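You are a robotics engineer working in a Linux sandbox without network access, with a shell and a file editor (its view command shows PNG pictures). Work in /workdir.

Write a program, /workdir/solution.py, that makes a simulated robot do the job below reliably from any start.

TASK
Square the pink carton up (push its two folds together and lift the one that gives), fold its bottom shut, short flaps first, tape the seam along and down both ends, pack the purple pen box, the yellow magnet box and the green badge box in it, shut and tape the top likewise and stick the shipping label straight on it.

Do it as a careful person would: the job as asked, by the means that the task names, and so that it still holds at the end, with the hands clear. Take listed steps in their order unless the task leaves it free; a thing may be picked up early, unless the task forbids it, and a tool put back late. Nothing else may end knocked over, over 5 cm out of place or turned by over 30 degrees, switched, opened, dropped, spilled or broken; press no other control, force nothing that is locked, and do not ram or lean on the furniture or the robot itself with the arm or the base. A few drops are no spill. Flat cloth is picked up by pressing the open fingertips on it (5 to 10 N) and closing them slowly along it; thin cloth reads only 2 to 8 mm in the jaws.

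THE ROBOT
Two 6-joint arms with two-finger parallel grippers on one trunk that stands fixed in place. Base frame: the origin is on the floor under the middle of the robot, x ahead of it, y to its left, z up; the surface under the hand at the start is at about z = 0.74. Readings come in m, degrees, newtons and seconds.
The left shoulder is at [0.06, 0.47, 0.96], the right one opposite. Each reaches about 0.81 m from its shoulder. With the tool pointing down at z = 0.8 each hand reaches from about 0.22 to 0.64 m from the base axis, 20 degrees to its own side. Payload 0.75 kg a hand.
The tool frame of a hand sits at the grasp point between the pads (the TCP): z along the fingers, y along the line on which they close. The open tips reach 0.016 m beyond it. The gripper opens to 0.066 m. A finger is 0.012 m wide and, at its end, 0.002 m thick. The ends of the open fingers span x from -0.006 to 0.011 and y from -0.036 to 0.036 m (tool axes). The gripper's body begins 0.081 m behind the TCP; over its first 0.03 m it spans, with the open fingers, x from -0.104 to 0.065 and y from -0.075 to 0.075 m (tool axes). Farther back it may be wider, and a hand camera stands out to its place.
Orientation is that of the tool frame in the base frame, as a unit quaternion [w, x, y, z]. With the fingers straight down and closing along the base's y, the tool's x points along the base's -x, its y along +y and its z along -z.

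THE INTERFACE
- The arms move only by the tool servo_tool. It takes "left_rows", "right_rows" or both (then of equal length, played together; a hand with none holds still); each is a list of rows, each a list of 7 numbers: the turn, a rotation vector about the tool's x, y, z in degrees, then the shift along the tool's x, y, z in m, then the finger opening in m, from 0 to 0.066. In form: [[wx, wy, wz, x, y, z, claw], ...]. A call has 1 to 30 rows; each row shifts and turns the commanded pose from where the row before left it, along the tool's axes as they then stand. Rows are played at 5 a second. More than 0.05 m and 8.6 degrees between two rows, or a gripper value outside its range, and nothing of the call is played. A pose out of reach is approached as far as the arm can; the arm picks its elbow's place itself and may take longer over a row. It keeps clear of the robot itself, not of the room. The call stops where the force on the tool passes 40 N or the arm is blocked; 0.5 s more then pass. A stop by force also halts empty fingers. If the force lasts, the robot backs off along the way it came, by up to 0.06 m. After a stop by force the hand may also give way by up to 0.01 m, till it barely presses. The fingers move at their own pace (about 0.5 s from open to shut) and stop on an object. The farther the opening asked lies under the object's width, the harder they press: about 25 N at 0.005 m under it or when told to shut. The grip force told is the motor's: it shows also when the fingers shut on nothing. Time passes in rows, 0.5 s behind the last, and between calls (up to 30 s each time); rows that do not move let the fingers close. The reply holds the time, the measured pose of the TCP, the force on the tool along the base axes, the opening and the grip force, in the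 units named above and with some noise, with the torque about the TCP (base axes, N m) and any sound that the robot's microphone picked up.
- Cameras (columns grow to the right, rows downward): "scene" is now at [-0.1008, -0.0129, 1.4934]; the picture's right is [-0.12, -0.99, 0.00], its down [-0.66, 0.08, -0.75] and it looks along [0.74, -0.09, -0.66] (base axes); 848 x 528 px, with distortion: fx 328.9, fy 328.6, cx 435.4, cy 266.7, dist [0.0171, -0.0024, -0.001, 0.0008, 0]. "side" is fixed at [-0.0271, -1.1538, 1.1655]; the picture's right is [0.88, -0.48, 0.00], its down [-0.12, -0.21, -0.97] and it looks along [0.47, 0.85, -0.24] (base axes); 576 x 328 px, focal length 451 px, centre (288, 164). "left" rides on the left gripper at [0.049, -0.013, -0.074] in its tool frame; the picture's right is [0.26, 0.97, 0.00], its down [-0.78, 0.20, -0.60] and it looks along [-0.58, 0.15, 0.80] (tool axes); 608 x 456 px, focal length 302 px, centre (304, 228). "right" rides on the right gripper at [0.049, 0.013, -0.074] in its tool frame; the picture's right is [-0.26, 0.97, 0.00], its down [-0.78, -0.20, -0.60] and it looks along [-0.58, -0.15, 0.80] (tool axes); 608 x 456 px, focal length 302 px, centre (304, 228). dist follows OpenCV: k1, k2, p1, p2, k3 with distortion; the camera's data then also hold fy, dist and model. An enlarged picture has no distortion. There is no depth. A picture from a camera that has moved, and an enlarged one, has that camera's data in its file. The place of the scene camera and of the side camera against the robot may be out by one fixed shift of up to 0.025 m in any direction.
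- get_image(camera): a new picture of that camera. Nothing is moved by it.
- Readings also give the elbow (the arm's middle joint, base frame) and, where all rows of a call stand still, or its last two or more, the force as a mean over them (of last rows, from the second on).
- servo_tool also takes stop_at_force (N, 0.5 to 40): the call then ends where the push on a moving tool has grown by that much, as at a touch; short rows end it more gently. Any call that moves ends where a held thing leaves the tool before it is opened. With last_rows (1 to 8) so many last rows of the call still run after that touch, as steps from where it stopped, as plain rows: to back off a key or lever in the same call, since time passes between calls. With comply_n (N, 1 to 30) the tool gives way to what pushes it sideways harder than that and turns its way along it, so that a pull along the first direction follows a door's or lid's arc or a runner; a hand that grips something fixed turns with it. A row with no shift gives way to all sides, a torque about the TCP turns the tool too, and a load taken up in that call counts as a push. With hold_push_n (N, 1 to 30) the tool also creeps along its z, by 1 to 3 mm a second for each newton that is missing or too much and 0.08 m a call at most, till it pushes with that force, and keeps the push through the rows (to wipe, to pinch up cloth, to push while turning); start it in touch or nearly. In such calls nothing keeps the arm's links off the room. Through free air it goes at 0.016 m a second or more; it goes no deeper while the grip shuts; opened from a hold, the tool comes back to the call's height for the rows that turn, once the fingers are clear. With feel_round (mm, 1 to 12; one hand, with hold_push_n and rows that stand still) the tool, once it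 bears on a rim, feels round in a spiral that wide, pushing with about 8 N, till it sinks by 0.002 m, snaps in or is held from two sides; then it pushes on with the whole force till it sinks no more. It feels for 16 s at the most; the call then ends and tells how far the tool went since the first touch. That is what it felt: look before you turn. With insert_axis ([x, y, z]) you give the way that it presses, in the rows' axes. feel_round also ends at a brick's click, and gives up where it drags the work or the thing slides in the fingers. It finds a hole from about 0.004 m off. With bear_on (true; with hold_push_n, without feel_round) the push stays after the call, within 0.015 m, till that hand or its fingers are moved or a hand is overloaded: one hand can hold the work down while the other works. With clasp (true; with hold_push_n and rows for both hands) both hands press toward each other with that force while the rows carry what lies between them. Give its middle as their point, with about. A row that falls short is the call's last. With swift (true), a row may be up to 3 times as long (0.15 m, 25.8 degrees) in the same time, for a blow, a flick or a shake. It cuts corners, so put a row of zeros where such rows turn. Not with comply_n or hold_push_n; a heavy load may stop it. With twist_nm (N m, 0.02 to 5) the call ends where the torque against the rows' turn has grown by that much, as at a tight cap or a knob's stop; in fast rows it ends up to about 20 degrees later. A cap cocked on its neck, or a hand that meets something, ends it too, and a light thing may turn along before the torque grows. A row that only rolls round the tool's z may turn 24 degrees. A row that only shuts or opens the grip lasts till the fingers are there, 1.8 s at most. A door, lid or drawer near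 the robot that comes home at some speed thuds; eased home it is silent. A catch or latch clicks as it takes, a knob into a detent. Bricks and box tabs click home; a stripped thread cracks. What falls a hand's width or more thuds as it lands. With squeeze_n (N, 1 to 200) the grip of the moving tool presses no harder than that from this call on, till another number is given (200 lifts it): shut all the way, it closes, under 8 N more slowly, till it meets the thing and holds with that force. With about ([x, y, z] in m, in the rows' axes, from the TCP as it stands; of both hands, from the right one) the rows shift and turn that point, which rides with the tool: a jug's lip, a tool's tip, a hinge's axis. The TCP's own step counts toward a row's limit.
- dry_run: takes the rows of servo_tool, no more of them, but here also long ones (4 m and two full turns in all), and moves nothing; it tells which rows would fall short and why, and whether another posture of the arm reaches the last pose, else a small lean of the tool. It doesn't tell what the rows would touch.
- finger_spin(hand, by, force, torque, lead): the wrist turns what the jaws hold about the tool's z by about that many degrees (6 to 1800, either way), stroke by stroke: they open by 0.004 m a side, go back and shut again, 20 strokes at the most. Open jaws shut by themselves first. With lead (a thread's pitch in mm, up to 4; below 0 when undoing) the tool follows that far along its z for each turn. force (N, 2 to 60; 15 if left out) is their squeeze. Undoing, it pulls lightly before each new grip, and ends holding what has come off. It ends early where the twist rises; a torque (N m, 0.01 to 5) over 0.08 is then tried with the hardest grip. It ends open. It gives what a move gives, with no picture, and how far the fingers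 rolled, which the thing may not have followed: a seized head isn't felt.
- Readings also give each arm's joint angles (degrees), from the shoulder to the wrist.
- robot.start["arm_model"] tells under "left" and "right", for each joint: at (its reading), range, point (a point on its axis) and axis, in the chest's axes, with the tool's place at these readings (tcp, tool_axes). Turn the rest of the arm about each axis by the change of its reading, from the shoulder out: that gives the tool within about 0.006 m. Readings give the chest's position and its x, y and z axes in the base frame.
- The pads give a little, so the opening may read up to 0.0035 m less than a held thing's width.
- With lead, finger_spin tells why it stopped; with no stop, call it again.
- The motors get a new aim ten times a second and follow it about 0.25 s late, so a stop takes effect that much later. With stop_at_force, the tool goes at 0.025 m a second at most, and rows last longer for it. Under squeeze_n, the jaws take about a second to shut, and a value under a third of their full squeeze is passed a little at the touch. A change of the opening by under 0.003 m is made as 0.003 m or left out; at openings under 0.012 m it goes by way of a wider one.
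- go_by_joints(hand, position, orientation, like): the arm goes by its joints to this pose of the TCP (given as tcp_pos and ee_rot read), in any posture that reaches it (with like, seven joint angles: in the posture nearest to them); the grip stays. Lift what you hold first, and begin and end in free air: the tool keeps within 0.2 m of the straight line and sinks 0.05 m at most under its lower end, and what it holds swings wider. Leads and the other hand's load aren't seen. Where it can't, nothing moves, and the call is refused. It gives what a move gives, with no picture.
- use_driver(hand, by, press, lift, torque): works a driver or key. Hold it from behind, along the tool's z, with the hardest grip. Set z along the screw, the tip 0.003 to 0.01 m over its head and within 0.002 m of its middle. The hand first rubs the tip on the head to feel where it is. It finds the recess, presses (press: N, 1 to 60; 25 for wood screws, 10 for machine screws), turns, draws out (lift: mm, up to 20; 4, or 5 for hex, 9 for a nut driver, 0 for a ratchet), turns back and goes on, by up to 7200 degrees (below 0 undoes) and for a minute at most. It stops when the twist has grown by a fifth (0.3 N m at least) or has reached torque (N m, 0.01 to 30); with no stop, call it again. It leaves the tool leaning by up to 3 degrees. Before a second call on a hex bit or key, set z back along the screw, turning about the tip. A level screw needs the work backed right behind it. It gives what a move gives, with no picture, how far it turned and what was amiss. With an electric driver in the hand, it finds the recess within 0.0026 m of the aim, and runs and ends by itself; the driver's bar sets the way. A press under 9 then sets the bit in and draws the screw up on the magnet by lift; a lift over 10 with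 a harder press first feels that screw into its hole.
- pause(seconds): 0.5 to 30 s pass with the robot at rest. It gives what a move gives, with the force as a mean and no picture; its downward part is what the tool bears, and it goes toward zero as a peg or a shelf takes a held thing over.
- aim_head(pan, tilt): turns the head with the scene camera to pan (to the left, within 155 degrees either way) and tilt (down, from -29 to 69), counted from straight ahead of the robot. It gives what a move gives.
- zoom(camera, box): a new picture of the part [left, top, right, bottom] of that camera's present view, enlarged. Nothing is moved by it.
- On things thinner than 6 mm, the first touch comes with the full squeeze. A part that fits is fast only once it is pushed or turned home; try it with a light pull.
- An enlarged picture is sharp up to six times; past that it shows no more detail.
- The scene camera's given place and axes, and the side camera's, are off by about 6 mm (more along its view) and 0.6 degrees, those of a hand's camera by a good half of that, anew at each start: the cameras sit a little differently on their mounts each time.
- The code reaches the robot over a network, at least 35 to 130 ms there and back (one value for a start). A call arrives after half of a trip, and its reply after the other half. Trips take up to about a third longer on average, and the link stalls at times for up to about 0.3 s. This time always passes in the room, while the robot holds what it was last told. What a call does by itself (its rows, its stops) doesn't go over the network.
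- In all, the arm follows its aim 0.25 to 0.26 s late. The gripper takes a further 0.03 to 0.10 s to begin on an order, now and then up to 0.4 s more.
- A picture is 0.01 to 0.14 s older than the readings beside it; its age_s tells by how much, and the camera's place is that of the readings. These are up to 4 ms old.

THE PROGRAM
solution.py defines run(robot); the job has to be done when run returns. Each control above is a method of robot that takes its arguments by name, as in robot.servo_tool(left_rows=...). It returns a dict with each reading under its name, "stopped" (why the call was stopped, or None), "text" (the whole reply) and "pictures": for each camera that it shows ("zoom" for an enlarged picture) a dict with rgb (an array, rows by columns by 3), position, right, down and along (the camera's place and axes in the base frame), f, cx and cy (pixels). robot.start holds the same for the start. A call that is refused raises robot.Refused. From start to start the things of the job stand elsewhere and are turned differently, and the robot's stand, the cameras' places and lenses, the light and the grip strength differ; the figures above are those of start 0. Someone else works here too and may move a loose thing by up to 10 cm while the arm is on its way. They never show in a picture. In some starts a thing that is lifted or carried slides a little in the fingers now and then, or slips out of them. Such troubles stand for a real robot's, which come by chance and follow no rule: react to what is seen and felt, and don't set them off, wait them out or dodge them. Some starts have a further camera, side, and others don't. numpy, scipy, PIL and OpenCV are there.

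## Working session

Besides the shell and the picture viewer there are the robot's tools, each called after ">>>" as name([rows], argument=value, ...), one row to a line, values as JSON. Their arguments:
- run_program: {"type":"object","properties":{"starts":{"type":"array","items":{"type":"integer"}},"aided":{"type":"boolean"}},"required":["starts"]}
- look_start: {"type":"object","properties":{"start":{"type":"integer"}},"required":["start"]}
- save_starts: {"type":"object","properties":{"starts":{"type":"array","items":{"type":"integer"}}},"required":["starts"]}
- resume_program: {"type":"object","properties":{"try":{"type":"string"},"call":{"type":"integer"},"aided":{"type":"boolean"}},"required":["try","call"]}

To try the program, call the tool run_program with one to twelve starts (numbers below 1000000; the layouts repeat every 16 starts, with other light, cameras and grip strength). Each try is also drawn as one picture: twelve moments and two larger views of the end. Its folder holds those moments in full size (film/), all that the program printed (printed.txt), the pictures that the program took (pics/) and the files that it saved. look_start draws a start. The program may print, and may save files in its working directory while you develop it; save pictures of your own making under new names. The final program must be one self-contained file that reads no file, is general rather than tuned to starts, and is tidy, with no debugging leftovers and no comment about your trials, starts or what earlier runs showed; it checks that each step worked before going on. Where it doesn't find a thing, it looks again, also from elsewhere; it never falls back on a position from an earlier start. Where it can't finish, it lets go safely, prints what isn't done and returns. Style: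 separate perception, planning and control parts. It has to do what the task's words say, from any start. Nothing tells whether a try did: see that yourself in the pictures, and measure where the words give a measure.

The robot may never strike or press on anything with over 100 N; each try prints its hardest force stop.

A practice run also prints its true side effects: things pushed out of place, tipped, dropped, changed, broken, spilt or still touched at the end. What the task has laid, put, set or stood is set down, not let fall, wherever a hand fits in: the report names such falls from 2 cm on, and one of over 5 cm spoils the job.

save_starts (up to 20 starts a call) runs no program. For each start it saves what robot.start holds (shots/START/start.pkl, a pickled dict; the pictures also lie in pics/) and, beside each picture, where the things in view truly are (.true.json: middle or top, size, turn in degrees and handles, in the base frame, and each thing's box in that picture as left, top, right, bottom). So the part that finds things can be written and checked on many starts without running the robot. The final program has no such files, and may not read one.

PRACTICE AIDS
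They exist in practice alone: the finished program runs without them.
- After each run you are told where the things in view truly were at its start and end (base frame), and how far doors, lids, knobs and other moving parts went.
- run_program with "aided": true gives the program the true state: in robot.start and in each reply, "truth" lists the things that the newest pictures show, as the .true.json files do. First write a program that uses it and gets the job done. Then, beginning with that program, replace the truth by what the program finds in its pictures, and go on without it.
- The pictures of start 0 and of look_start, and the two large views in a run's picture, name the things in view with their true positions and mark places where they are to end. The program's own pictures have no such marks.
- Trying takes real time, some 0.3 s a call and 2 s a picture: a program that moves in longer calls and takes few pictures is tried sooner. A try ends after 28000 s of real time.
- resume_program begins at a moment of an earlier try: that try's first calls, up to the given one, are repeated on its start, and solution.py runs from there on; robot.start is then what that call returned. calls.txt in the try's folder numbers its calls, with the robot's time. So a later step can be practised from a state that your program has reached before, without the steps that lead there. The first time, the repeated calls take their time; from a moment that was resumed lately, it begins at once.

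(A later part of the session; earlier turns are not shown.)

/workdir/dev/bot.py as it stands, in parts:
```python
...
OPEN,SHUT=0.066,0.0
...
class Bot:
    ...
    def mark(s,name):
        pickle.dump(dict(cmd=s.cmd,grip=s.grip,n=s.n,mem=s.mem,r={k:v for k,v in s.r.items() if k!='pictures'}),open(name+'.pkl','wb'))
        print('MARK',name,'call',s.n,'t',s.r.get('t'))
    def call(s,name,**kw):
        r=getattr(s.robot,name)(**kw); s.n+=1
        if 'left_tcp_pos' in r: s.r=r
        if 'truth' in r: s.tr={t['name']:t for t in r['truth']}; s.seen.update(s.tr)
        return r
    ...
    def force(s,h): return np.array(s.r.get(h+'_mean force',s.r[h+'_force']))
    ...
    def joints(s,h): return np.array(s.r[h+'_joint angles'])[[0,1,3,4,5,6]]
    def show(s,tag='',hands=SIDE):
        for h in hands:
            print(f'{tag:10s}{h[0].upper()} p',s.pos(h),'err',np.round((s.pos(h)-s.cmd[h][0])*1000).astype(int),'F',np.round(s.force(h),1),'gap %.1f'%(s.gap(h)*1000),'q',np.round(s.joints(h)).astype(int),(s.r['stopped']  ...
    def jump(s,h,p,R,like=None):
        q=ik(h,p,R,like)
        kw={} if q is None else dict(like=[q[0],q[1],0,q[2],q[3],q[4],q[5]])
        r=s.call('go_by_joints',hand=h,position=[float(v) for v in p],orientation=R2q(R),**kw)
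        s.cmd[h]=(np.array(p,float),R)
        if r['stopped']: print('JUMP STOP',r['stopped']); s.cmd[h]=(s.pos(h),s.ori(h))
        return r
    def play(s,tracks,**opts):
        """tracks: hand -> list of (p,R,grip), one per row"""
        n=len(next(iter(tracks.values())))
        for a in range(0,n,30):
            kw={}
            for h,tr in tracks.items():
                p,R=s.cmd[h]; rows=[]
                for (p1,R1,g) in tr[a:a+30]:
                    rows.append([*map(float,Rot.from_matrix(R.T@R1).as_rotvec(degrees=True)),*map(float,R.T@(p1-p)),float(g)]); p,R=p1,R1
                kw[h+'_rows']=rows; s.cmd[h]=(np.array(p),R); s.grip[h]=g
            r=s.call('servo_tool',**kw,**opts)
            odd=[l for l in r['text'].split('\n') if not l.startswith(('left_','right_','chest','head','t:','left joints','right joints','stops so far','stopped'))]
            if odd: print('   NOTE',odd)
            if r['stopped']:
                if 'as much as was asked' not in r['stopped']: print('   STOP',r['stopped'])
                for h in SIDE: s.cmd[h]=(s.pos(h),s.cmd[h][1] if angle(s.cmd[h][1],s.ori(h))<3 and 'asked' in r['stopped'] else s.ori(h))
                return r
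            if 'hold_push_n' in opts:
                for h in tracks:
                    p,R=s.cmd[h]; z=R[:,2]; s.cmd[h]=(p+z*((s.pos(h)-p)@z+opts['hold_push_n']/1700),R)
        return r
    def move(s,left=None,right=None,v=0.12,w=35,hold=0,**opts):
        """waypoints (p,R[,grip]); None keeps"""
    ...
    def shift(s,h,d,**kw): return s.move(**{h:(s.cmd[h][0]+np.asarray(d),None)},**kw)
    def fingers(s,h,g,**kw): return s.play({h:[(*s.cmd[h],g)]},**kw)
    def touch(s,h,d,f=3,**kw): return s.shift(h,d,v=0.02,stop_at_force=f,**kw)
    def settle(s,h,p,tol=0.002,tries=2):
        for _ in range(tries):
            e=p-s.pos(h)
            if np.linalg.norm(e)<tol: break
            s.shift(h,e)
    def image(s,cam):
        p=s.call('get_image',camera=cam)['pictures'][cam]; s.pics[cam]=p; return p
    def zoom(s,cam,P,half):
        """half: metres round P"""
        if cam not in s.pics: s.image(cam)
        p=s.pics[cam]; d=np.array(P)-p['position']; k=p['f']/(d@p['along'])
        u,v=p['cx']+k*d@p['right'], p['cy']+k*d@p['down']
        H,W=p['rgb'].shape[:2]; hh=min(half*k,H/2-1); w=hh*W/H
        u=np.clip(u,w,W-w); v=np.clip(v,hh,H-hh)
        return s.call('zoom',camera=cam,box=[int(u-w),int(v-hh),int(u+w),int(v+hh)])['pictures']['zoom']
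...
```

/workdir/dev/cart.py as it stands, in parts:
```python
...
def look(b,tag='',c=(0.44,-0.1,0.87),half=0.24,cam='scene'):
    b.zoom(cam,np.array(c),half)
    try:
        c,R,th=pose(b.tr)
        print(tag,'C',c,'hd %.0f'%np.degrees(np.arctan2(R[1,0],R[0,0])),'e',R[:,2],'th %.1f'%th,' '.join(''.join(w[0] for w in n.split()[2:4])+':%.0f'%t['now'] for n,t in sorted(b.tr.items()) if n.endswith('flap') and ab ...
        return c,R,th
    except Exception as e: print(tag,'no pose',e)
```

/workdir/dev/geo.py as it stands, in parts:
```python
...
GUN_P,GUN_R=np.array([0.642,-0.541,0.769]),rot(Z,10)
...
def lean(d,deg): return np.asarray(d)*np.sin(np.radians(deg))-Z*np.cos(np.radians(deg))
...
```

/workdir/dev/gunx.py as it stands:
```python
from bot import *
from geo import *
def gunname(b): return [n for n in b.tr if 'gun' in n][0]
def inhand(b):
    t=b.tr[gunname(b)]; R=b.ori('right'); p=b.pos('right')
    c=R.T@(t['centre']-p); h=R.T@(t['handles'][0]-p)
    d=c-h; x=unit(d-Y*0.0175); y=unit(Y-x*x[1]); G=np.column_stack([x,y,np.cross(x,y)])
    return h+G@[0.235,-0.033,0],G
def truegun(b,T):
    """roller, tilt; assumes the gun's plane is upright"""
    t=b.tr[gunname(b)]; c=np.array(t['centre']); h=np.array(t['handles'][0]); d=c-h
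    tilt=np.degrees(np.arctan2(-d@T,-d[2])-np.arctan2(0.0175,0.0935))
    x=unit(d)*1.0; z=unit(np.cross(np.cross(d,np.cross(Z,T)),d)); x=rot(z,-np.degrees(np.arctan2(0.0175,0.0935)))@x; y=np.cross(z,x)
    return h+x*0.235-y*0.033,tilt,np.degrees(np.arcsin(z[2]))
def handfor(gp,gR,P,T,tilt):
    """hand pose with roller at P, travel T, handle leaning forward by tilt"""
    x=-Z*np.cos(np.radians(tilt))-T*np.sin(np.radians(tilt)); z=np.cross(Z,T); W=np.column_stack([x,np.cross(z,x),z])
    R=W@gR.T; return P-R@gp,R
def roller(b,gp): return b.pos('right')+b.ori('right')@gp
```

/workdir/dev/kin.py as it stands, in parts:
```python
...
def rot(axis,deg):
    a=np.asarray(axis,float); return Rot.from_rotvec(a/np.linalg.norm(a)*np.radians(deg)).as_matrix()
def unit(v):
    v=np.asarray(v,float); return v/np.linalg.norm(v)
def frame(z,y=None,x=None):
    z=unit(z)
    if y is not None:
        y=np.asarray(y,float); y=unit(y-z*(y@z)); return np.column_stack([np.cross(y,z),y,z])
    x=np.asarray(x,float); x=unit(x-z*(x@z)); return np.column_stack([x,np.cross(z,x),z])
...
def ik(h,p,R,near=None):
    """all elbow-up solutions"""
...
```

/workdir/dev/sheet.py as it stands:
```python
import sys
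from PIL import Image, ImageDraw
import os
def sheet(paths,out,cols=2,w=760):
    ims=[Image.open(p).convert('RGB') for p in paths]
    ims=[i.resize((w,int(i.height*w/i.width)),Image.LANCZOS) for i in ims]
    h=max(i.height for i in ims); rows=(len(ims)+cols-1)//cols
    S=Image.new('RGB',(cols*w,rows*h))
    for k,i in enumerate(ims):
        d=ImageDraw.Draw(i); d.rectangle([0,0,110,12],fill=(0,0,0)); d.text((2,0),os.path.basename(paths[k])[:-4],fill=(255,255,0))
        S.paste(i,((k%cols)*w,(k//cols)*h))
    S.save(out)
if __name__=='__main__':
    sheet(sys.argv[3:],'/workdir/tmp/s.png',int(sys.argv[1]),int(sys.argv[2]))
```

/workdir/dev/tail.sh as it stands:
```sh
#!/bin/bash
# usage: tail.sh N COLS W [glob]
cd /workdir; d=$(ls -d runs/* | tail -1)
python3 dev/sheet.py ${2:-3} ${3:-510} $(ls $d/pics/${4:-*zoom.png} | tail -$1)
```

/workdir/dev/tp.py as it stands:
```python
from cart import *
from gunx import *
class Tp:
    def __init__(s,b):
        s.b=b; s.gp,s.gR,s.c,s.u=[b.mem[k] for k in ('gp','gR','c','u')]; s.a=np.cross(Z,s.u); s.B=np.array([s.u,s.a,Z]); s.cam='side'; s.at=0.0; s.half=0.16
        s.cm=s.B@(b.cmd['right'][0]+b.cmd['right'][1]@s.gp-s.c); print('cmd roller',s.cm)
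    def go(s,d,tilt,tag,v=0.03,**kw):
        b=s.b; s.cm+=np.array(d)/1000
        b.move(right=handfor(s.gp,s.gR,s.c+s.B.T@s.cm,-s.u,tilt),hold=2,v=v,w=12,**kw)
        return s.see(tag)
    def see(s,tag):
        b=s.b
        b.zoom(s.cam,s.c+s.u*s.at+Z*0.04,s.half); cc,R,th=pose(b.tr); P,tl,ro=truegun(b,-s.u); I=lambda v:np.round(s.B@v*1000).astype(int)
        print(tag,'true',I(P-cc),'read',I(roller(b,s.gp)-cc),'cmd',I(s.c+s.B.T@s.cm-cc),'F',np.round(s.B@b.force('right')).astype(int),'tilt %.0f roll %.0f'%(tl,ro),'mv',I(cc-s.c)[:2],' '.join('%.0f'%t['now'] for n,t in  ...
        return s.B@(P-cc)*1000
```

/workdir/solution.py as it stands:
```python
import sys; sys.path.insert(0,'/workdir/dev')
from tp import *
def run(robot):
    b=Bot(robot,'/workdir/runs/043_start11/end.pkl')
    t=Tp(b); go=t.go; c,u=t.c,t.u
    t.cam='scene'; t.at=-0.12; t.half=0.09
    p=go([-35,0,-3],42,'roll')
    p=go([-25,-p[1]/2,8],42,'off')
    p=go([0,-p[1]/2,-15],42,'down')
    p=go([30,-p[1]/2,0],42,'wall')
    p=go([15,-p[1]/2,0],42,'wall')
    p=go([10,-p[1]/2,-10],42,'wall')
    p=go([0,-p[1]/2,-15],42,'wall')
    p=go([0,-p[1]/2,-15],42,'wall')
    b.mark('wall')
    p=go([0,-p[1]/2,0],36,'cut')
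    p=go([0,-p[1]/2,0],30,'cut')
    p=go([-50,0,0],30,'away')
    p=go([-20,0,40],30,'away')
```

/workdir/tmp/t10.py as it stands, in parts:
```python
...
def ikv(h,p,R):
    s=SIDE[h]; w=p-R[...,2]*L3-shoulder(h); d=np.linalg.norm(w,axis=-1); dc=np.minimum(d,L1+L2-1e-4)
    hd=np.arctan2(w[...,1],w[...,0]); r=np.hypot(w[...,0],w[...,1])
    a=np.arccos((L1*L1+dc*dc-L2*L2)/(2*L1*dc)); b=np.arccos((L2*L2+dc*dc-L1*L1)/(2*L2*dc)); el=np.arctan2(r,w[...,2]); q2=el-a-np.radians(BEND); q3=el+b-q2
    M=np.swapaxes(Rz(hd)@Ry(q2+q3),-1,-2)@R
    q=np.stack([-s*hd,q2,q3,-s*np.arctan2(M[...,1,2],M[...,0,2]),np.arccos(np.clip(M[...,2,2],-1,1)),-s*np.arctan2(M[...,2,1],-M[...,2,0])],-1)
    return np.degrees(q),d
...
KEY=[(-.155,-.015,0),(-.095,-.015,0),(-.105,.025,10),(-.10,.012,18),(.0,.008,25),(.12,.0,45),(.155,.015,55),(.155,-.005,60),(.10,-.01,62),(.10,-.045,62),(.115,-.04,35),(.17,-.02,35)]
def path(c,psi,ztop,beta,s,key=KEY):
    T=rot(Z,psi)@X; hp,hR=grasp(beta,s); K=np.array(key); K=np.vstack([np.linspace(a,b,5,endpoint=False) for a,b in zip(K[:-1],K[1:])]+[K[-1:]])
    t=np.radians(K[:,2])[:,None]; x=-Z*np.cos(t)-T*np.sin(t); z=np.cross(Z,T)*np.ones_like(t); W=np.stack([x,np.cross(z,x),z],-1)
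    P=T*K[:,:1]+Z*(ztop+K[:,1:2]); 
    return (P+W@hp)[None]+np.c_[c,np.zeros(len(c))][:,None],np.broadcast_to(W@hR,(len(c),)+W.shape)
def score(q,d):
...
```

View /workdir/tmp/s.png

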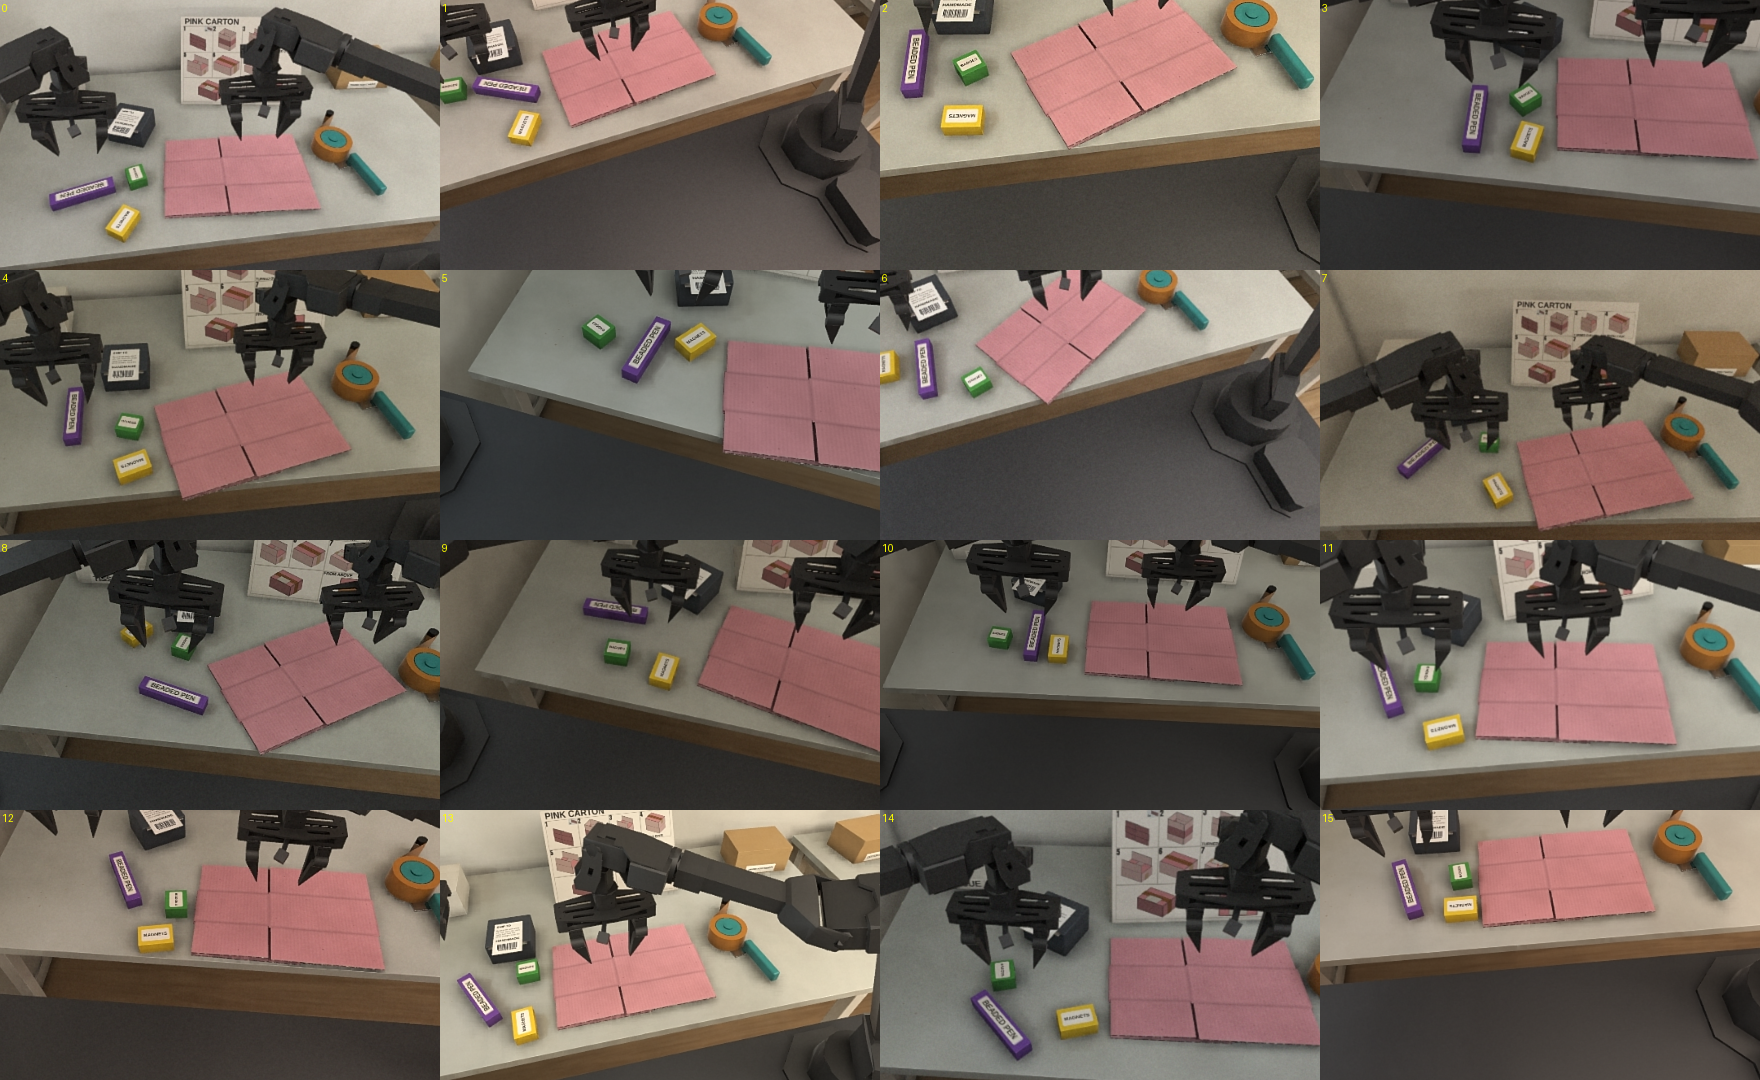

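```bash
cd /workdir; cat > tmp/t11.py <<'EOF'
from t10 import *
xs=np.arange(.38,.47,.02); ys=np.arange(-.18,-.05,.03)
C=np.array(list(itertools.product(xs,ys)))
for psi in (155,165,177):
  print('psi',psi,'ys',ys.round(2))
  M=[np.minimum(*[score(*ikv('right',*path(C,psi,zt,beta,-1)))[1][0] for zt in (.929,.85)]).reshape(len(xs),-1) for beta in (80,90,100)]
  for i,x in enumerate(xs): print('%.2f'%x,' | '.join(' '.join('%3.0f'%v for v in m[i]) for m in M))
for zt in (.929,.85):
  q,d=ikv('right',*path(np.array([[.42,-.12]]),167,zt,90,-1)); Q=score(q,d)[1][1][0]
  for k in range(0,len(Q),5): print(KEY[k//5],np.round(Q[k]).astype(int),d[0,k].round(3))
EOF
cd tmp; python3 t11.py
```

```text
psi 155 ys [-0.18 -0.15 -0.12 -0.09 -0.06]
0.38  20  21  20  19  17 |  27  30  34  38  40 |  18  23  27  31  35
0.40  22  22  21  19  18 |  27  31  35  38  40 |  19  23  28  32  36
0.42  25  23  22  20  18 |  28  32  36  39  37 |  20  24  28  32  33
0.44  25  25  23  22  19 |  29  33  36  35  34 |  21  25  29  32  30
0.46  27  26  24  22  20 |  30  34  33  32  30 |  22  26  30  28  27
psi 165 ys [-0.18 -0.15 -0.12 -0.09 -0.06]
0.38  21  25  25  25  23 |  20  24  28  33  36 |  11  16  20  25  29
0.40  21  27  27  26  25 |  20  25  29  33  32 |  12  17  21  25  29
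0.42  22  28  29  28  26 |  21  25  30  30  29 |  13  18  22  26  25
0.44  23  29  30  28  26 |  22  26  28  26  24 |  15  19  23  23  21
0.46  24  27  26  22  14 |  23  25  24  22  20 |  16  20  21  19  17
psi 177 ys [-0.18 -0.15 -0.12 -0.09 -0.06]
0.38   9  15  21  27  27 |   9  14  20  25  25 |   5   9  13  17  22
0.40  10  16  21  25  16 |   9  15  21  23  20 |   7  11  14  18  18
0.42  10  16  17   8  -2 |  10  15  20  18   9 |   9  12  15  15  12
0.44  10   5  -2 -10 -19 |  11  15   9   0  -9 |  11  13  12   7  -3
0.46  -8 -14 -20 -28 -37 |   2  -4 -10 -18 -27 |   9   3  -3 -12 -21
(-0.155, -0.015, 0) [ 14  35  66 -84 -64  77] 0.537
(-0.095, -0.015, 0) [ 17  24  84 -80 -62  69] 0.487
(-0.105, 0.025, 10) [ 19  18  86 -82 -59  64] 0.482
(-0.1, 0.012, 18) [ 21  13  95 -78 -58  50] 0.45
(0.0, 0.008, 25) [ 34  -3 118 -65 -49  30] 0.361
(0.12, 0.0, 45) [ 69 -14 139 -14 -36 -33] 0.268
(0.155, 0.015, 55) [ 84 -13 140  11 -37 -64] 0.264
(0.155, -0.005, 60) [ 87  -7 142  14 -46 -70] 0.251
(0.1, -0.01, 62) [ 74  -6 144  -4 -48 -60] 0.245
(0.1, -0.045, 62) [ 74   1 146  -3 -57 -60] 0.235
(0.115, -0.04, 35) [ 60  -9 139 -25 -43 -16] 0.265
(0.17, -0.02, 35) [ 73 -14 139  -6 -36 -30] 0.266
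(-0.155, -0.015, 0) [ 14  40  73 -79 -66  65] 0.52
(-0.095, -0.015, 0) [ 17  30  90 -74 -65  56] 0.468
(-0.105, 0.025, 10) [ 19  23  94 -75 -62  49] 0.455
(-0.1, 0.012, 18) [ 21  20 102 -70 -62  35] 0.425
(0.0, 0.008, 25) [ 34   6 125 -55 -57  13] 0.33
(0.12, 0.0, 45) [ 69   0 145 -10 -55 -39] 0.239
(0.155, 0.015, 55) [ 84   2 145   8 -57 -59] 0.237
(0.155, -0.005, 60) [ 87   9 146  11 -66 -64] 0.234
(0.1, -0.01, 62) [ 74  12 147  -3 -68 -61] 0.231
(0.1, -0.045, 62) [ 74  21 146  -3 -77 -61] 0.233
(0.115, -0.04, 35) [ 60   6 144 -19 -61 -26] 0.243
(0.17, -0.02, 35) [ 73   0 145  -4 -56 -33] 0.237
```

```bash
cd /workdir; for r in 024 026 029 033 034 037; do echo "=== $r"; cat runs/${r}_start11/solution.py; done; cat runs/037_start11/printed.txt | head -30
```

```text
=== 024
import sys; sys.path.insert(0,'/workdir/dev')
from bot import *
from geo import *
def run(robot):
    b=Bot(robot,'/workdir/runs/010_start11/pushed.pkl')
    c=np.array([0.461,-0.084,0.74]); u=rot(Z,-97)@X; a=np.cross(Z,u)
    b.image('scene')
    p0=b.cmd['right'][0]; l0=b.cmd['left'][0]
    for th in [10,20,30,45,47,49,51,53,55,57,60]:
        t=np.radians(th); d=(np.cos(t)-1)*u*0.17+Z*np.sin(t)*0.17*(1-th/90*0.15); s=u*0.07*min(1,th/60)**2
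        b.move((l0+s,frame(lean(u,25+22*min(1,th/60)**2),x=-u)),(p0+d+s,None),v=0.05,hold=2)
        if th>=45:
            b.show('th %d'%th); b.zoom('scene',c+u*0.08+Z*0.05,0.18); b.carton()
            if b.tr['pink carton left wall']['now']>10: break
            b.zoom('scene',b.pos('right'),0.04); b.zoom('scene',b.pos('left'),0.04)
=== 026
import sys; sys.path.insert(0,'/workdir/dev')
from bot import *
from geo import *
def run(robot):
    b=Bot(robot,'/workdir/runs/010_start11/square.pkl')
    c=np.array([0.467,-0.138,0.744]); u=rot(Z,-99)@X; a=np.cross(Z,u)
    b.image('scene')
    def see(tag): b.show(tag); b.zoom('scene',c+Z*0.1-u*0.03,0.2); b.carton()
    p,R=b.cmd['right']; k=np.array([0.018,0,-0.015]); K=p+R@k
    R=frame(lean(-u,-25),x=-u)
    b.move(right=(K-R@k,R),w=20,hold=2); see('rolled')
    for i in range(6):
        b.shift('right',-Z*0.005,hold=2); b.show('press',['right'])
        if b.force('right')[2]>9: break
    b.shift('left',-u*0.03); b.move(left=(b.cmd['left'][0]-u*0.14+Z*0.2,None)); see('left off')
    b.mark('pressed')
    p0=b.cmd['right'][0]
    for th in (100,110,120,130,142):
        t=np.radians(th); d=u*0.175*np.cos(t)+Z*0.175*(np.sin(t)-1)
        b.move(right=(p0+d,None),v=0.05,hold=2); b.show('th%d'%th,['right'])
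        if th in (110,130,142): b.zoom('scene',c+Z*0.1-u*0.03,0.2); b.carton()
    b.mark('over')
    ws=[(p0+u*0.175*np.cos(t)+Z*0.175*(np.sin(t)-1)+(u*0.03+Z*0.03)*f,None) for t,f in zip(np.radians([130,115,100,85]),[0.3,0.6,1,1.5])]
    b.move(right=ws,v=0.05); b.shift('right',u*0.05+Z*0.05); see('free')
    b.mark('free')
=== 029
import sys; sys.path.insert(0,'/workdir/dev')
from cart import *
def run(robot):
    b=Bot(robot,'/workdir/runs/026_start11/free.pkl')
    b.image('scene'); c,Rc,th=look(b,'start')
    u=Rc[:,0]; u=unit(u*[1,1,0])
    sg={'left':-1,'right':1}
    def hand(h,c,Rb,out,tilt):
        d=-sg[h]*u; R=Rb@frame(lean(d,90-tilt),x=-Z); tip=c+Rb@(sg[h]*u*(0.122+out))
        return tip-R[:,2]*0.016+Z*(0.005 if h=='left' else 0),R,0.05
    c0=c+Z*0.012
    I=np.eye(3)
    for h in SIDE:
        p,R,g=hand(h,c0+Z*0.1,I,0.05,15); b.jump(h,p,R,[0,30,80,0,0,-145])
    b.move(**{h:hand(h,c0,I,0.025,15) for h in SIDE},hold=1)
    o=-0.010
    b.move(**{h:hand(h,c0,I,o,15) for h in SIDE},v=0.04,hold=2); b.show('clasp'); look(b,'clasp')
    c1=np.array([0.44,-0.1,0.945]); Ry=rot(Z,-90-np.degrees(np.arctan2(u[1],u[0])))
    b.move(**{h:[hand(h,c0+Z*0.04,I,o,10),hand(h,c1,Ry,o,0)] for h in SIDE},v=0.08,w=25,hold=2); b.show('lift'); look(b,'lift')
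    b.move(**{h:hand(h,c1,rot(Y,90)@Ry,o,0) for h in SIDE},v=0.08,w=30,hold=2); b.show('roll'); look(b,'roll')
    c2=c1*[1,1,0]+Z*0.878
    b.move(**{h:hand(h,c2,rot(Y,90)@Ry,o,0) for h in SIDE},v=0.05,hold=2); b.show('down'); look(b,'down')
    b.move(**{h:hand(h,c2,rot(Y,90)@Ry,0.04,0) for h in SIDE},v=0.05,hold=2); b.show('off'); look(b,'off')
    b.mark('stood')
=== 033
import sys; sys.path.insert(0,'/workdir/dev')
from cart import *
def run(robot):
    b=Bot(robot,'/workdir/runs/030_start11/short.pkl')
    b.image('scene'); c,Rc,th=look(b,'start')
    u=Rc[:,0]; u=unit(u*[1,1,0]); a=np.cross(Z,u)
    sg={'left':-1,'right':1}
    def hand(h,ang,r,tilt,off=0):
        d=-sg[h]*u; R=frame(lean(d,90-tilt),x=-Z); a=np.radians(ang)
        tip=c-d*0.12+Z*0.0465+r*(Z*np.cos(a)+d*np.sin(a))+(off+0.006)*(Z*np.sin(a)-d*np.cos(a))
        return tip-R[:,2]*0.016+Z*(0.012 if h=='left' else 0.008),R,0.04
    def over(): b.move(**{h:[hand(h,60,0.05,45,0.01),hand(h,90,0.045,60),hand(h,115,0.045,65),hand(h,140,0.045,70,-0.005)] for h in SIDE},v=0.08,hold=2)
    def rel(): b.move(**{h:[hand(h,90,0.045,60),hand(h,50,0.06,45,0.01)] for h in SIDE},v=0.08,hold=2)
    over(); b.call('pause',seconds=25); rel(); c,Rc,th=look(b,'rel')
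    b.mark('set')
    def hand(h,ang,r,off=0,along=0,g=SHUT,tilt=45,yaw=None):
        d=-sg[h]*a; yaw={'left':20,'right':5}[h] if yaw is None else yaw
        R=frame(lean(rot(Z,yaw)@(-sg[h]*u),90-tilt),x=-Z); t=np.radians(ang)
        tip=c-d*0.087+Z*0.0515+r*(Z*np.cos(t)+d*np.sin(t))+(off+0.004)*(Z*np.sin(t)-d*np.cos(t))+sg[h]*u*along
        return tip-R[:,2]*0.016+Z*(0.012 if h=='left' else 0.010),R,g
    b.move(**{h:[(b.cmd[h][0]+Z*0.06+sg[h]*u*0.03,None,SHUT),hand(h,0,0.11,0.03,0.06),hand(h,0,0.06,0.03)] for h in SIDE},hold=1); b.show('pre')
    for ang,off,al in ((10,0,0),(30,-0.008,0),(50,-0.008,0.005),(70,-0.008,0.02),(90,-0.006,0.035)):
        b.move(**{h:hand(h,ang,0.06,off,al) for h in SIDE},v=0.05,hold=2); b.show('a%d'%ang); look(b,'a%d'%ang)
    b.mark('long90')
    for k in range(2):
        b.call('pause',seconds=30)
        b.move(**{h:hand(h,90,0.06,0.04,al) for h in SIDE},v=0.05,hold=2); look(b,'rel')
        b.move(**{h:hand(h,90,0.06,-0.006,al) for h in SIDE},v=0.05,hold=2)
    b.mark('long')
=== 034
import sys; sys.path.insert(0,'/workdir/dev')
from cart import *
def run(robot):
    b=Bot(robot,'/workdir/runs/033_start11/set.pkl')
    b.image('scene'); c,Rc,th=look(b,'start')
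    u=Rc[:,0]; u=unit(u*[1,1,0]); a=np.cross(Z,u)
    sg={'left':-1,'right':1}
    b.move(**{h:(b.cmd[h][0]+Z*0.07+sg[h]*u*0.10,None) for h in SIDE})
    P=c-a*0.087+Z*0.128; R=frame(-Z,y=a)
    print(ik('right',P,R),ik('right',P,frame(-Z,y=-a)))
    b.jump('right',P+Z*0.06,R); b.move(right=(P+Z*0.008,R,0.05),hold=1); b.show('at',['right'])
    b.fingers('right',SHUT,squeeze_n=15); b.show('pinch',['right']); look(b,'pinch')
    c1=np.array([0.43,-0.09,c[2]]); yaw=0-np.degrees(np.arctan2(u[1],u[0]))
    ws=[(c+(c1-c)*t+rot(Z,yaw*t)@(P-c)+Z*0.016,rot(Z,yaw*t)@R) for t in np.linspace(0,1,7)]
    b.move(right=ws,w=25,hold=2); b.show('yawed',['right']); look(b,'yawed')
    b.shift('right',-Z*0.008); b.fingers('right',0.04,squeeze_n=200); b.shift('right',Z*0.06); c,Rc,th=look(b,'off')
    u=Rc[:,0]; u=unit(u*[1,1,0]); a=np.cross(Z,u)
    def hand(h,ang,r,tilt,off=0):
        d=sg[h]*a; R=frame(lean(d,90-tilt),x=-Z); t=np.radians(ang)
        tip=c-d*0.087+Z*0.0515+r*(Z*np.cos(t)+d*np.sin(t))+(off+0.006)*(Z*np.sin(t)-d*np.cos(t))
        return tip-R[:,2]*0.016+Z*(0.014 if h=='left' else 0.008),R,0.06
    b.shift('right',-a*0.08); p,R,g=hand('right',0,0.12,15,0.06); b.jump('right',p,R,[0,30,80,80,60,-120])
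    b.move(**{h:hand(h,0,0.065,15,0.03) for h in SIDE},hold=1); b.mark('prelong')
    for ang,tilt,r,off in ((20,20,0.065,-0.012),(45,30,0.06,-0.012),(70,38,0.055,-0.008),(90,42,0.05,-0.008)):
        b.move(**{h:hand(h,ang,r,tilt,off) for h in SIDE},v=0.05,hold=2); b.show('a%d'%ang); look(b,'a%d'%ang)
    b.mark('long90')
    for k in range(2):
        b.call('pause',seconds=30)
        b.move(**{h:hand(h,90,0.05,42,0.05) for h in SIDE},v=0.05,hold=2); look(b,'rel')
        if k==0: b.move(**{h:hand(h,90,0.05,42,-0.008) for h in SIDE},v=0.05,hold=2)
    b.mark('long')
=== 037
import sys; sys.path.insert(0,'/workdir/dev')
from cart import *
from gunx import *
def run(robot):
    b=Bot(robot,'/workdir/runs/034_start11/long.pkl')
    b.image('scene'); c,Rc,th=look(b,'start')
    u=unit(Rc[:,0]*[1,1,0]); a=np.cross(Z,u)
    b.move(left=(b.cmd['left'][0]+Z*0.05+a*0.02,None),right=(b.cmd['right'][0]+Z*0.05-a*0.1,None))
    R=frame(lean(rot(Z,-30)@u,45),x=-Z); tip=c-u*0.07+Z*0.054
    b.move(left=[(tip-R[:,2]*0.016+Z*0.08,R,OPEN),(tip-R[:,2]*0.016-Z*0.006,R)],v=0.06,hold=2); b.show('straddle',['left']); look(b,'straddle')
    b.jump('right',np.array([0.36,-0.40,0.95]),frame(-Z,x=-X))
    P,G=GUN_P,GUN_R; print('gun',P,G[:,0]); b.mem['gun']=(P,G)
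    H=P+G@[-0.199,0.033,0]; R=frame(-Z,x=-G[:,0])
    b.move(right=[(H+Z*0.08,R,0.052),(H+Z*0.02,R)],hold=1); b.settle('right',H+Z*0.02)
    b.touch('right',-Z*0.04,4); b.show('touch',['right']); b.shift('right',Z*0.008); b.fingers('right',SHUT); b.show('grip',['right']); b.zoom('scene',H,0.12)
    b.mark('gripped')
    b.shift('right',Z*0.08,v=0.05,hold=3); b.show('lift',['right']); b.zoom('scene',H+Z*0.05,0.15); print([t for n,t in b.tr.items() if 'gun' in n])
    b.shift('right',Z*0.08,v=0.05,hold=3); b.show('lift',['right']); b.zoom('scene',H+Z*0.1,0.15); print([t for n,t in b.tr.items() if 'gun' in n])
start C [ 0.429 -0.103  0.876] hd -3 e [0. 0. 1.] th 87.7 bb:56 fb:54 lb:90 rb:90
straddle  L p [ 0.35  -0.097  0.946] err [ 0 -4 11] F [-0.8 -0.6 10. ] gap 65.8 q [ 71  37  69 -40  42  60] 
straddle C [ 0.429 -0.102  0.876] hd -3 e [ 0. -0.  1.] th 87.7 bb:87 fb:90 lb:90 rb:90
gun [ 0.642 -0.541  0.769] [0.985 0.174 0.   ]
touch     R p [ 0.438 -0.544  0.757] err [0 0 0] F [-0.1  0.4  2.4] gap 51.8 q [-11  30 111   0  40 -21] stopped in row 10 (right hand): the force on the tool changed by as much as was asked; the
grip      R p [ 0.435 -0.544  0.759] err [-3  0 -6] F [ 1.6  0.2 -0.6] gap 21.7 q [-11  30 111   0  41 -21] 
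MARK gripped call 131 t 248.0
lift      R p [ 0.431 -0.544  0.833] err [ -7   0 -12] F [-0.1  0.4 -5. ] gap 21.7 q [-11  20 110   0  54 -22] 
[{'name': 'teal tape gun', 'centre': [0.491, -0.516, 0.817], 'size': [0.307, 0.125, 0.058], 'yaw': 9.0, 'tilt': 22, 'foot_top_z': [0.729, 0.904], 'handles': [[0.408, -0.546, 0.852]]}]
lift      R p [ 0.433 -0.544  0.91 ] err [ -5  -1 -15] F [ 0.3  0.  -6.2] gap 21.7 q [-11  12 104   0  68 -22] 
[{'name': 'teal tape gun', 'centre': [0.487, -0.518, 0.876], 'size': [0.307, 0.125, 0.058], 'yaw': 9.0, 'tilt': 39, 'foot_top_z': [0.753, 0.998], 'handles': [[0.418, -0.546, 0.936]]}]
```

```bash
cd /workdir; python3 - <<'EOF'
s=open('dev/bot.py').read()
s=s.replace("""            r=s.call('servo_tool',**kw,**opts)
""","""            r=s.call('servo_tool',**kw,**opts)
            if not r['stopped'] and not opts:
                with open('joints.log','a') as f:
                    for h in tracks:
                        q=ik(h,*s.cmd[h],s.joints(h))
                        if q is not None: f.write(json.dumps([h,list(q),list(s.joints(h)),list(s.force(h)),list(r[h+'_ft_torque'])])+'\\n')
""")
open('dev/bot.py','w').write(s)
EOF
cat >> dev/gunx.py <<'EOF'
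def grasp(beta,xg=-0.2,depth=0.004):
    b=np.radians(beta); z=np.array([np.cos(b),0,-np.sin(b)]); x=np.array([np.sin(b),0,np.cos(b)])
    return np.array([xg,0.033,0])+z*depth,frame(z,x=x)
EOF
cat > solution.py <<'EOF'
import sys; sys.path.insert(0,'/workdir/dev')
from tp import *
def run(robot):
    b=Bot(robot,'/workdir/runs/034_start11/long.pkl')
    b.image('scene'); b.image('side'); c,Rc,th=look(b,'start')
    u=unit(Rc[:,0]*[1,1,0]); a=np.cross(Z,u)
    b.move(left=(b.cmd['left'][0]+Z*0.05+a*0.02,None),right=(b.cmd['right'][0]+Z*0.05-a*0.1,None))
    R=frame(lean(rot(Z,-45)@u,30),x=-Z); tip=c-u*0.06+Z*0.054
    b.move(left=[(tip-R[:,2]*0.016+Z*0.08,R,OPEN),(tip-R[:,2]*0.016-Z*0.012,R)],v=0.06,hold=2); b.show('straddle',['left']); look(b,'straddle')
    P,G=GUN_P,GUN_R; hp,hR=grasp(92); H=P+G@hp; R=G@rot(X,8)@hR
    b.jump('right',H+Z*0.15,R,[-11,10,105,-170,-60,-10]); b.show('flip',['right'])
    b.move(right=[(H+Z*0.08,R,0.05),(H+Z*0.025,R)],hold=1); b.settle('right',H+Z*0.025)
    b.touch('right',-Z*0.04,4); b.show('touch',['right']); b.shift('right',Z*0.008); b.fingers('right',SHUT); b.show('grip',['right']); b.zoom('scene',H,0.12)
    b.mark('gripped')
    k=np.array([0,0,-0.026]); K=P+G@k
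    def held(roll,pitch,up):
        W=G@rot(Y,pitch)@rot(X,roll); kk=np.array([0,0,-0.026]); return K+Z*(up+0.012*np.sin(np.radians(roll)))+W@(hp-kk),W@hR
    for roll,pitch,up in ((15,12,0.004),(40,22,0.008),(65,28,0.012),(88,30,0.016),(90,40,0.10)):
        b.move(right=held(roll,pitch,up),w=20,v=0.08,hold=2); b.show('r%d'%roll,['right']); b.zoom('scene',H+Z*0.05+X*0.06,0.17)
        try: gp,gR=inhand(b); print('   beta %.0f'%np.degrees(np.arccos(gR[2,0])),gp,b.tr[gunname(b)]['foot_top_z'])
        except Exception as e: print(e)
    b.move(right=handfor(gp,gR,c+u*0.12-a*0.15+Z*0.12,-u,20),hold=2); b.show('up',['right']); look(b,'up',c=(0.5,-0.25,1.05))
    gp,gR=inhand(b); print('   beta %.0f'%np.degrees(np.arccos(gR[2,0])),gp)
    b.mem.update(gp=gp,gR=gR,c=c,u=u)
    b.mark('near')
EOF
```

```text
(no output)
```

>>> resume_program(try="034_start11", call=118, aided=true)

```text
start 11: the program ran to its end; ended at 259 s after 26 calls; force stops 0; side effects: order carton back bottom is still touched; order carton front bottom is still touched; order gun is still touched; picture: runs/045_start11/film.png
truly, at the start (base frame, m): pink carton middle [0.461, -0.084, 0.742], turned -97.0 degrees; purple pen box middle [0.489, 0.245, 0.755], turned -160.0 degrees; pink carton inside top [0.417, -0.079, 0.828], turned -97.0 degrees; yellow magnet box middle [0.353, 0.112, 0.756], turned 101.0 degrees; green badge box middle [0.497, 0.152, 0.758], turned 174.0 degrees; shipping label middle [0.648, 0.115, 0.815], turned -118.0 degrees; pink carton front bottom flap middle [0.368, -0.073, 0.742], turned to 0.0 degrees (shut 90.0, open 0.0); pink carton left bottom flap middle [0.376, -0.038, 0.749], turned to 0.0 degrees (shut 90.0, open 0.0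); pink carton back bottom flap middle [0.347, -0.241, 0.752], turned to 0.0 degrees (shut 90.0, open 0.0); pink carton left wall middle [0.466, -0.05, 0.749], turned to 2.0 degrees (shut 90.0, open 0.0); pink carton back wall middle [0.44, -0.253, 0.752], turned to 178.0 degrees (shut 90.0, open 0.0); pink carton left top flap middle [0.555, -0.061, 0.749], turned to 0.0 degrees (shut 90.0, open 0.0); pink carton front top flap middle [0.554, -0.096, 0.742], turned to 0.0 degrees (shut 90.0, open 0.0); pink carton back top flap middle [0.533, -0.265, 0.752], turned to 0.0 degrees (shut 90.0, open 0.0)
truly, at the end (base frame, m): pink carton middle [0.425, -0.212, 0.876], turned -1.0 degrees; purple pen box middle [0.489, 0.245, 0.755], turned -160.0 degrees; pink carton inside top [0.426, -0.126, 0.921], turned -1.0 degrees; yellow magnet box middle [0.352, 0.118, 0.756], turned 103.0 degrees; green badge box middle [0.481, 0.143, 0.758], turned 173.0 degrees; shipping label middle [0.648, 0.115, 0.815], turned -118.0 degrees; pink carton left bottom flap middle [0.351, -0.125, 0.924], turned to 89.4 degrees (shut 90.0, open 0.0); pink carton back bottom flap middle [0.434, -0.077, 0.947], turned to 62.3 degrees (shut 90.0, open 0.0); teal tape gun middle [0.469, -0.387, 0.872], turned 2.0 degrees; pink carton front bottom flap middle [0.426, -0.171, 0.939], turned to 73.2 degrees (shut 90.0, open 0.0); pink carton left wall middle [0.308, -0.123, 0.876], turned to 87.7 degrees (shut 90.0, open 0.0); pink carton back wall middle [0.435, -0.039, 0.876], turned to 92.3 degrees (shut 90.0, open 0.0); pink carton right bottom flap middle [0.508, -0.126, 0.924], turned to 89.1 degrees (shut 90.0, open 0.0); pink carton left top flap middle [0.309, -0.123, 0.786], turned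 to 1.2 degrees (shut 90.0, open 0.0); pink carton right wall middle [0.552, -0.128, 0.876], turned to 87.7 degrees (shut 90.0, open 0.0); pink carton back top flap middle [0.435, -0.038, 0.783], turned to -1.3 degrees (shut 90.0, open 0.0)
truly, parts that move: pink carton front bottom flap turns from 90 (shut) to 0 (open) degrees: 0 at the start, 0 to 74.8 on the way, 73.2 at the end; pink carton left bottom flap turns from 90 (shut) to 0 (open) degrees: 0 at the start, 0 to 90 on the way, 89.4 at the end; pink carton back bottom flap turns from 90 (shut) to 0 (open) degrees: 0 at the start, 0 to 63.8 on the way, 62.3 at the end; pink carton left wall turns from 90 (shut) to 0 (open) degrees: 2 at the start, 2 to 87.9 on the way, 87.7 at the end; pink carton back wall turns from 90 (shut) to 0 (open) degrees: 178 at the start, 92.1 to 178 on the way, 92.3 at the end; pink carton left top flap turns from 90 (shut) to 0 (open) degrees: 0 at the start, 0 to 1.2 on the way, 1.2 at the end; pink carton front top flap turns from 90 (shut) to 0 (open) degrees: 0 at the start, 0 to 8.6 on the way, 8.6 at the end; pink carton back top flap turns from 90 (shut) to 0 (open) degrees: 0 at the start, -5.5 to 1.2 on the way, -1.3 at the end
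call 132 t 249.4
r15       R p [ 0.451 -0.546  0.819] err [ 0  2 -2] F [-3.2  1.2 -2.9] gap 21.7 q [ -15   34   90 -172  -76  -27] 
   beta 89 [ 0.18  -0.106 -0.003] [0.736, 0.889]
   PLAN WARN right 6 [ 0.471 -0.56   0.869] [ -21.582   44.595   69.293 -159.44  -103.161  -27.159] [ -22.444   46.765   65.531 -157.089 -107.681  -26.045]
   NOTE ['right hand out of reach, approached as far as the arm can: row 7 (row 7: joint 5 at its end (1 is at the shoulder); short by 0.008 m and 4.0 degrees)']
r40       R p [ 0.47  -0.557  0.859] err [ -1   3 -10] F [-3.9  1.5 -3. ] gap 21.7 q [ -21   46   68 -159 -104  -27] 
   beta 88 [ 0.18  -0.106 -0.002] [0.732, 0.959]
   PLAN WARN right 0 [ 0.474 -0.562  0.873] [ -21.3   46.    67.8 -159.4 -104.2  -26.6] [ -23.468   48.638   62.883 -154.472 -110.8    -25.014]
   NOTE ['right hand out of reach, approached as far as the arm can: row 1 (row 1: joint 5 at its end (1 is at the shoulder); short by 0.005 m and 3.0 degrees)']
r65       R p [ 0.471 -0.557  0.859] err [-17  17 -36] F [-3.7  2.  -2. ] gap 21.7 q [ -21   46   68 -159 -104  -27] 
   beta 88 [ 0.18  -0.105 -0.002] [0.732, 0.96]
   PLAN WARN right 0 [ 0.488 -0.577  0.895] [ -21.4   46.1   67.7 -159.2 -104.3  -26.6] [ -29.53    60.791   48.394 -131.932 -127.425  -11.928]
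   NOTE ['right hand out of reach, approached as far as the arm can: row 1 (row 1: joint 5 at its end (1 is at the shoulder); short by 0.004 m and 3.0 degrees)']
r88       R p [ 0.471 -0.557  0.86 ] err [-21  32 -41] F [ 0.2 -0.5 -2.2] gap 21.7 q [ -22   46   68 -159 -104  -26] 
   beta 88 [ 0.181 -0.103 -0.001] [0.731, 0.961]
   PLAN WARN right 0 [ 0.495 -0.588  0.916] [ -21.6   46.1   67.7 -158.6 -104.3  -26.5] [ -33.202   64.352   48.945 -112.606 -130.942   -0.545]
r90       R p [ 0.45  -0.483  0.924] err [-65 103 -85] F [ 4.4 -1.3 -4.4] gap 21.7 q [ -15   33   79 -152 -104   -9] 
   beta 67 [ 0.177 -0.099  0.063] [0.73, 1.045]
   PLAN WARN right 0 [ 0.516 -0.573  1.017] [ -15.3   33.4   79.3 -152.1 -104.4   -8.9] [ -29.83    60.922   33.648  -99.864 -135.597   29.033]
   NOTE ['right hand out of reach, approached as far as the arm can: row 6 (row 6: joint 4 at its end (1 is at the shoulder); short by 0.013 m and 7.0 degrees)']
up        R p [ 0.419 -0.408  0.914] err [ -92 -137 -292] F [ 4.5 -1.  -2.6] gap 21.7 q [   7   28   85 -175  -99    1] 
up C [ 0.43  -0.126  0.876] hd -1 e [ 0.    -0.002  1.   ] th 87.7 bb:62 fb:73 lb:89 rb:89
   beta 69 [ 0.179 -0.102  0.056]
MARK near call 144 t 259.2
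```

```bash
cd /workdir; dev/tail.sh 8 4 400
```

```text
(no output)
```

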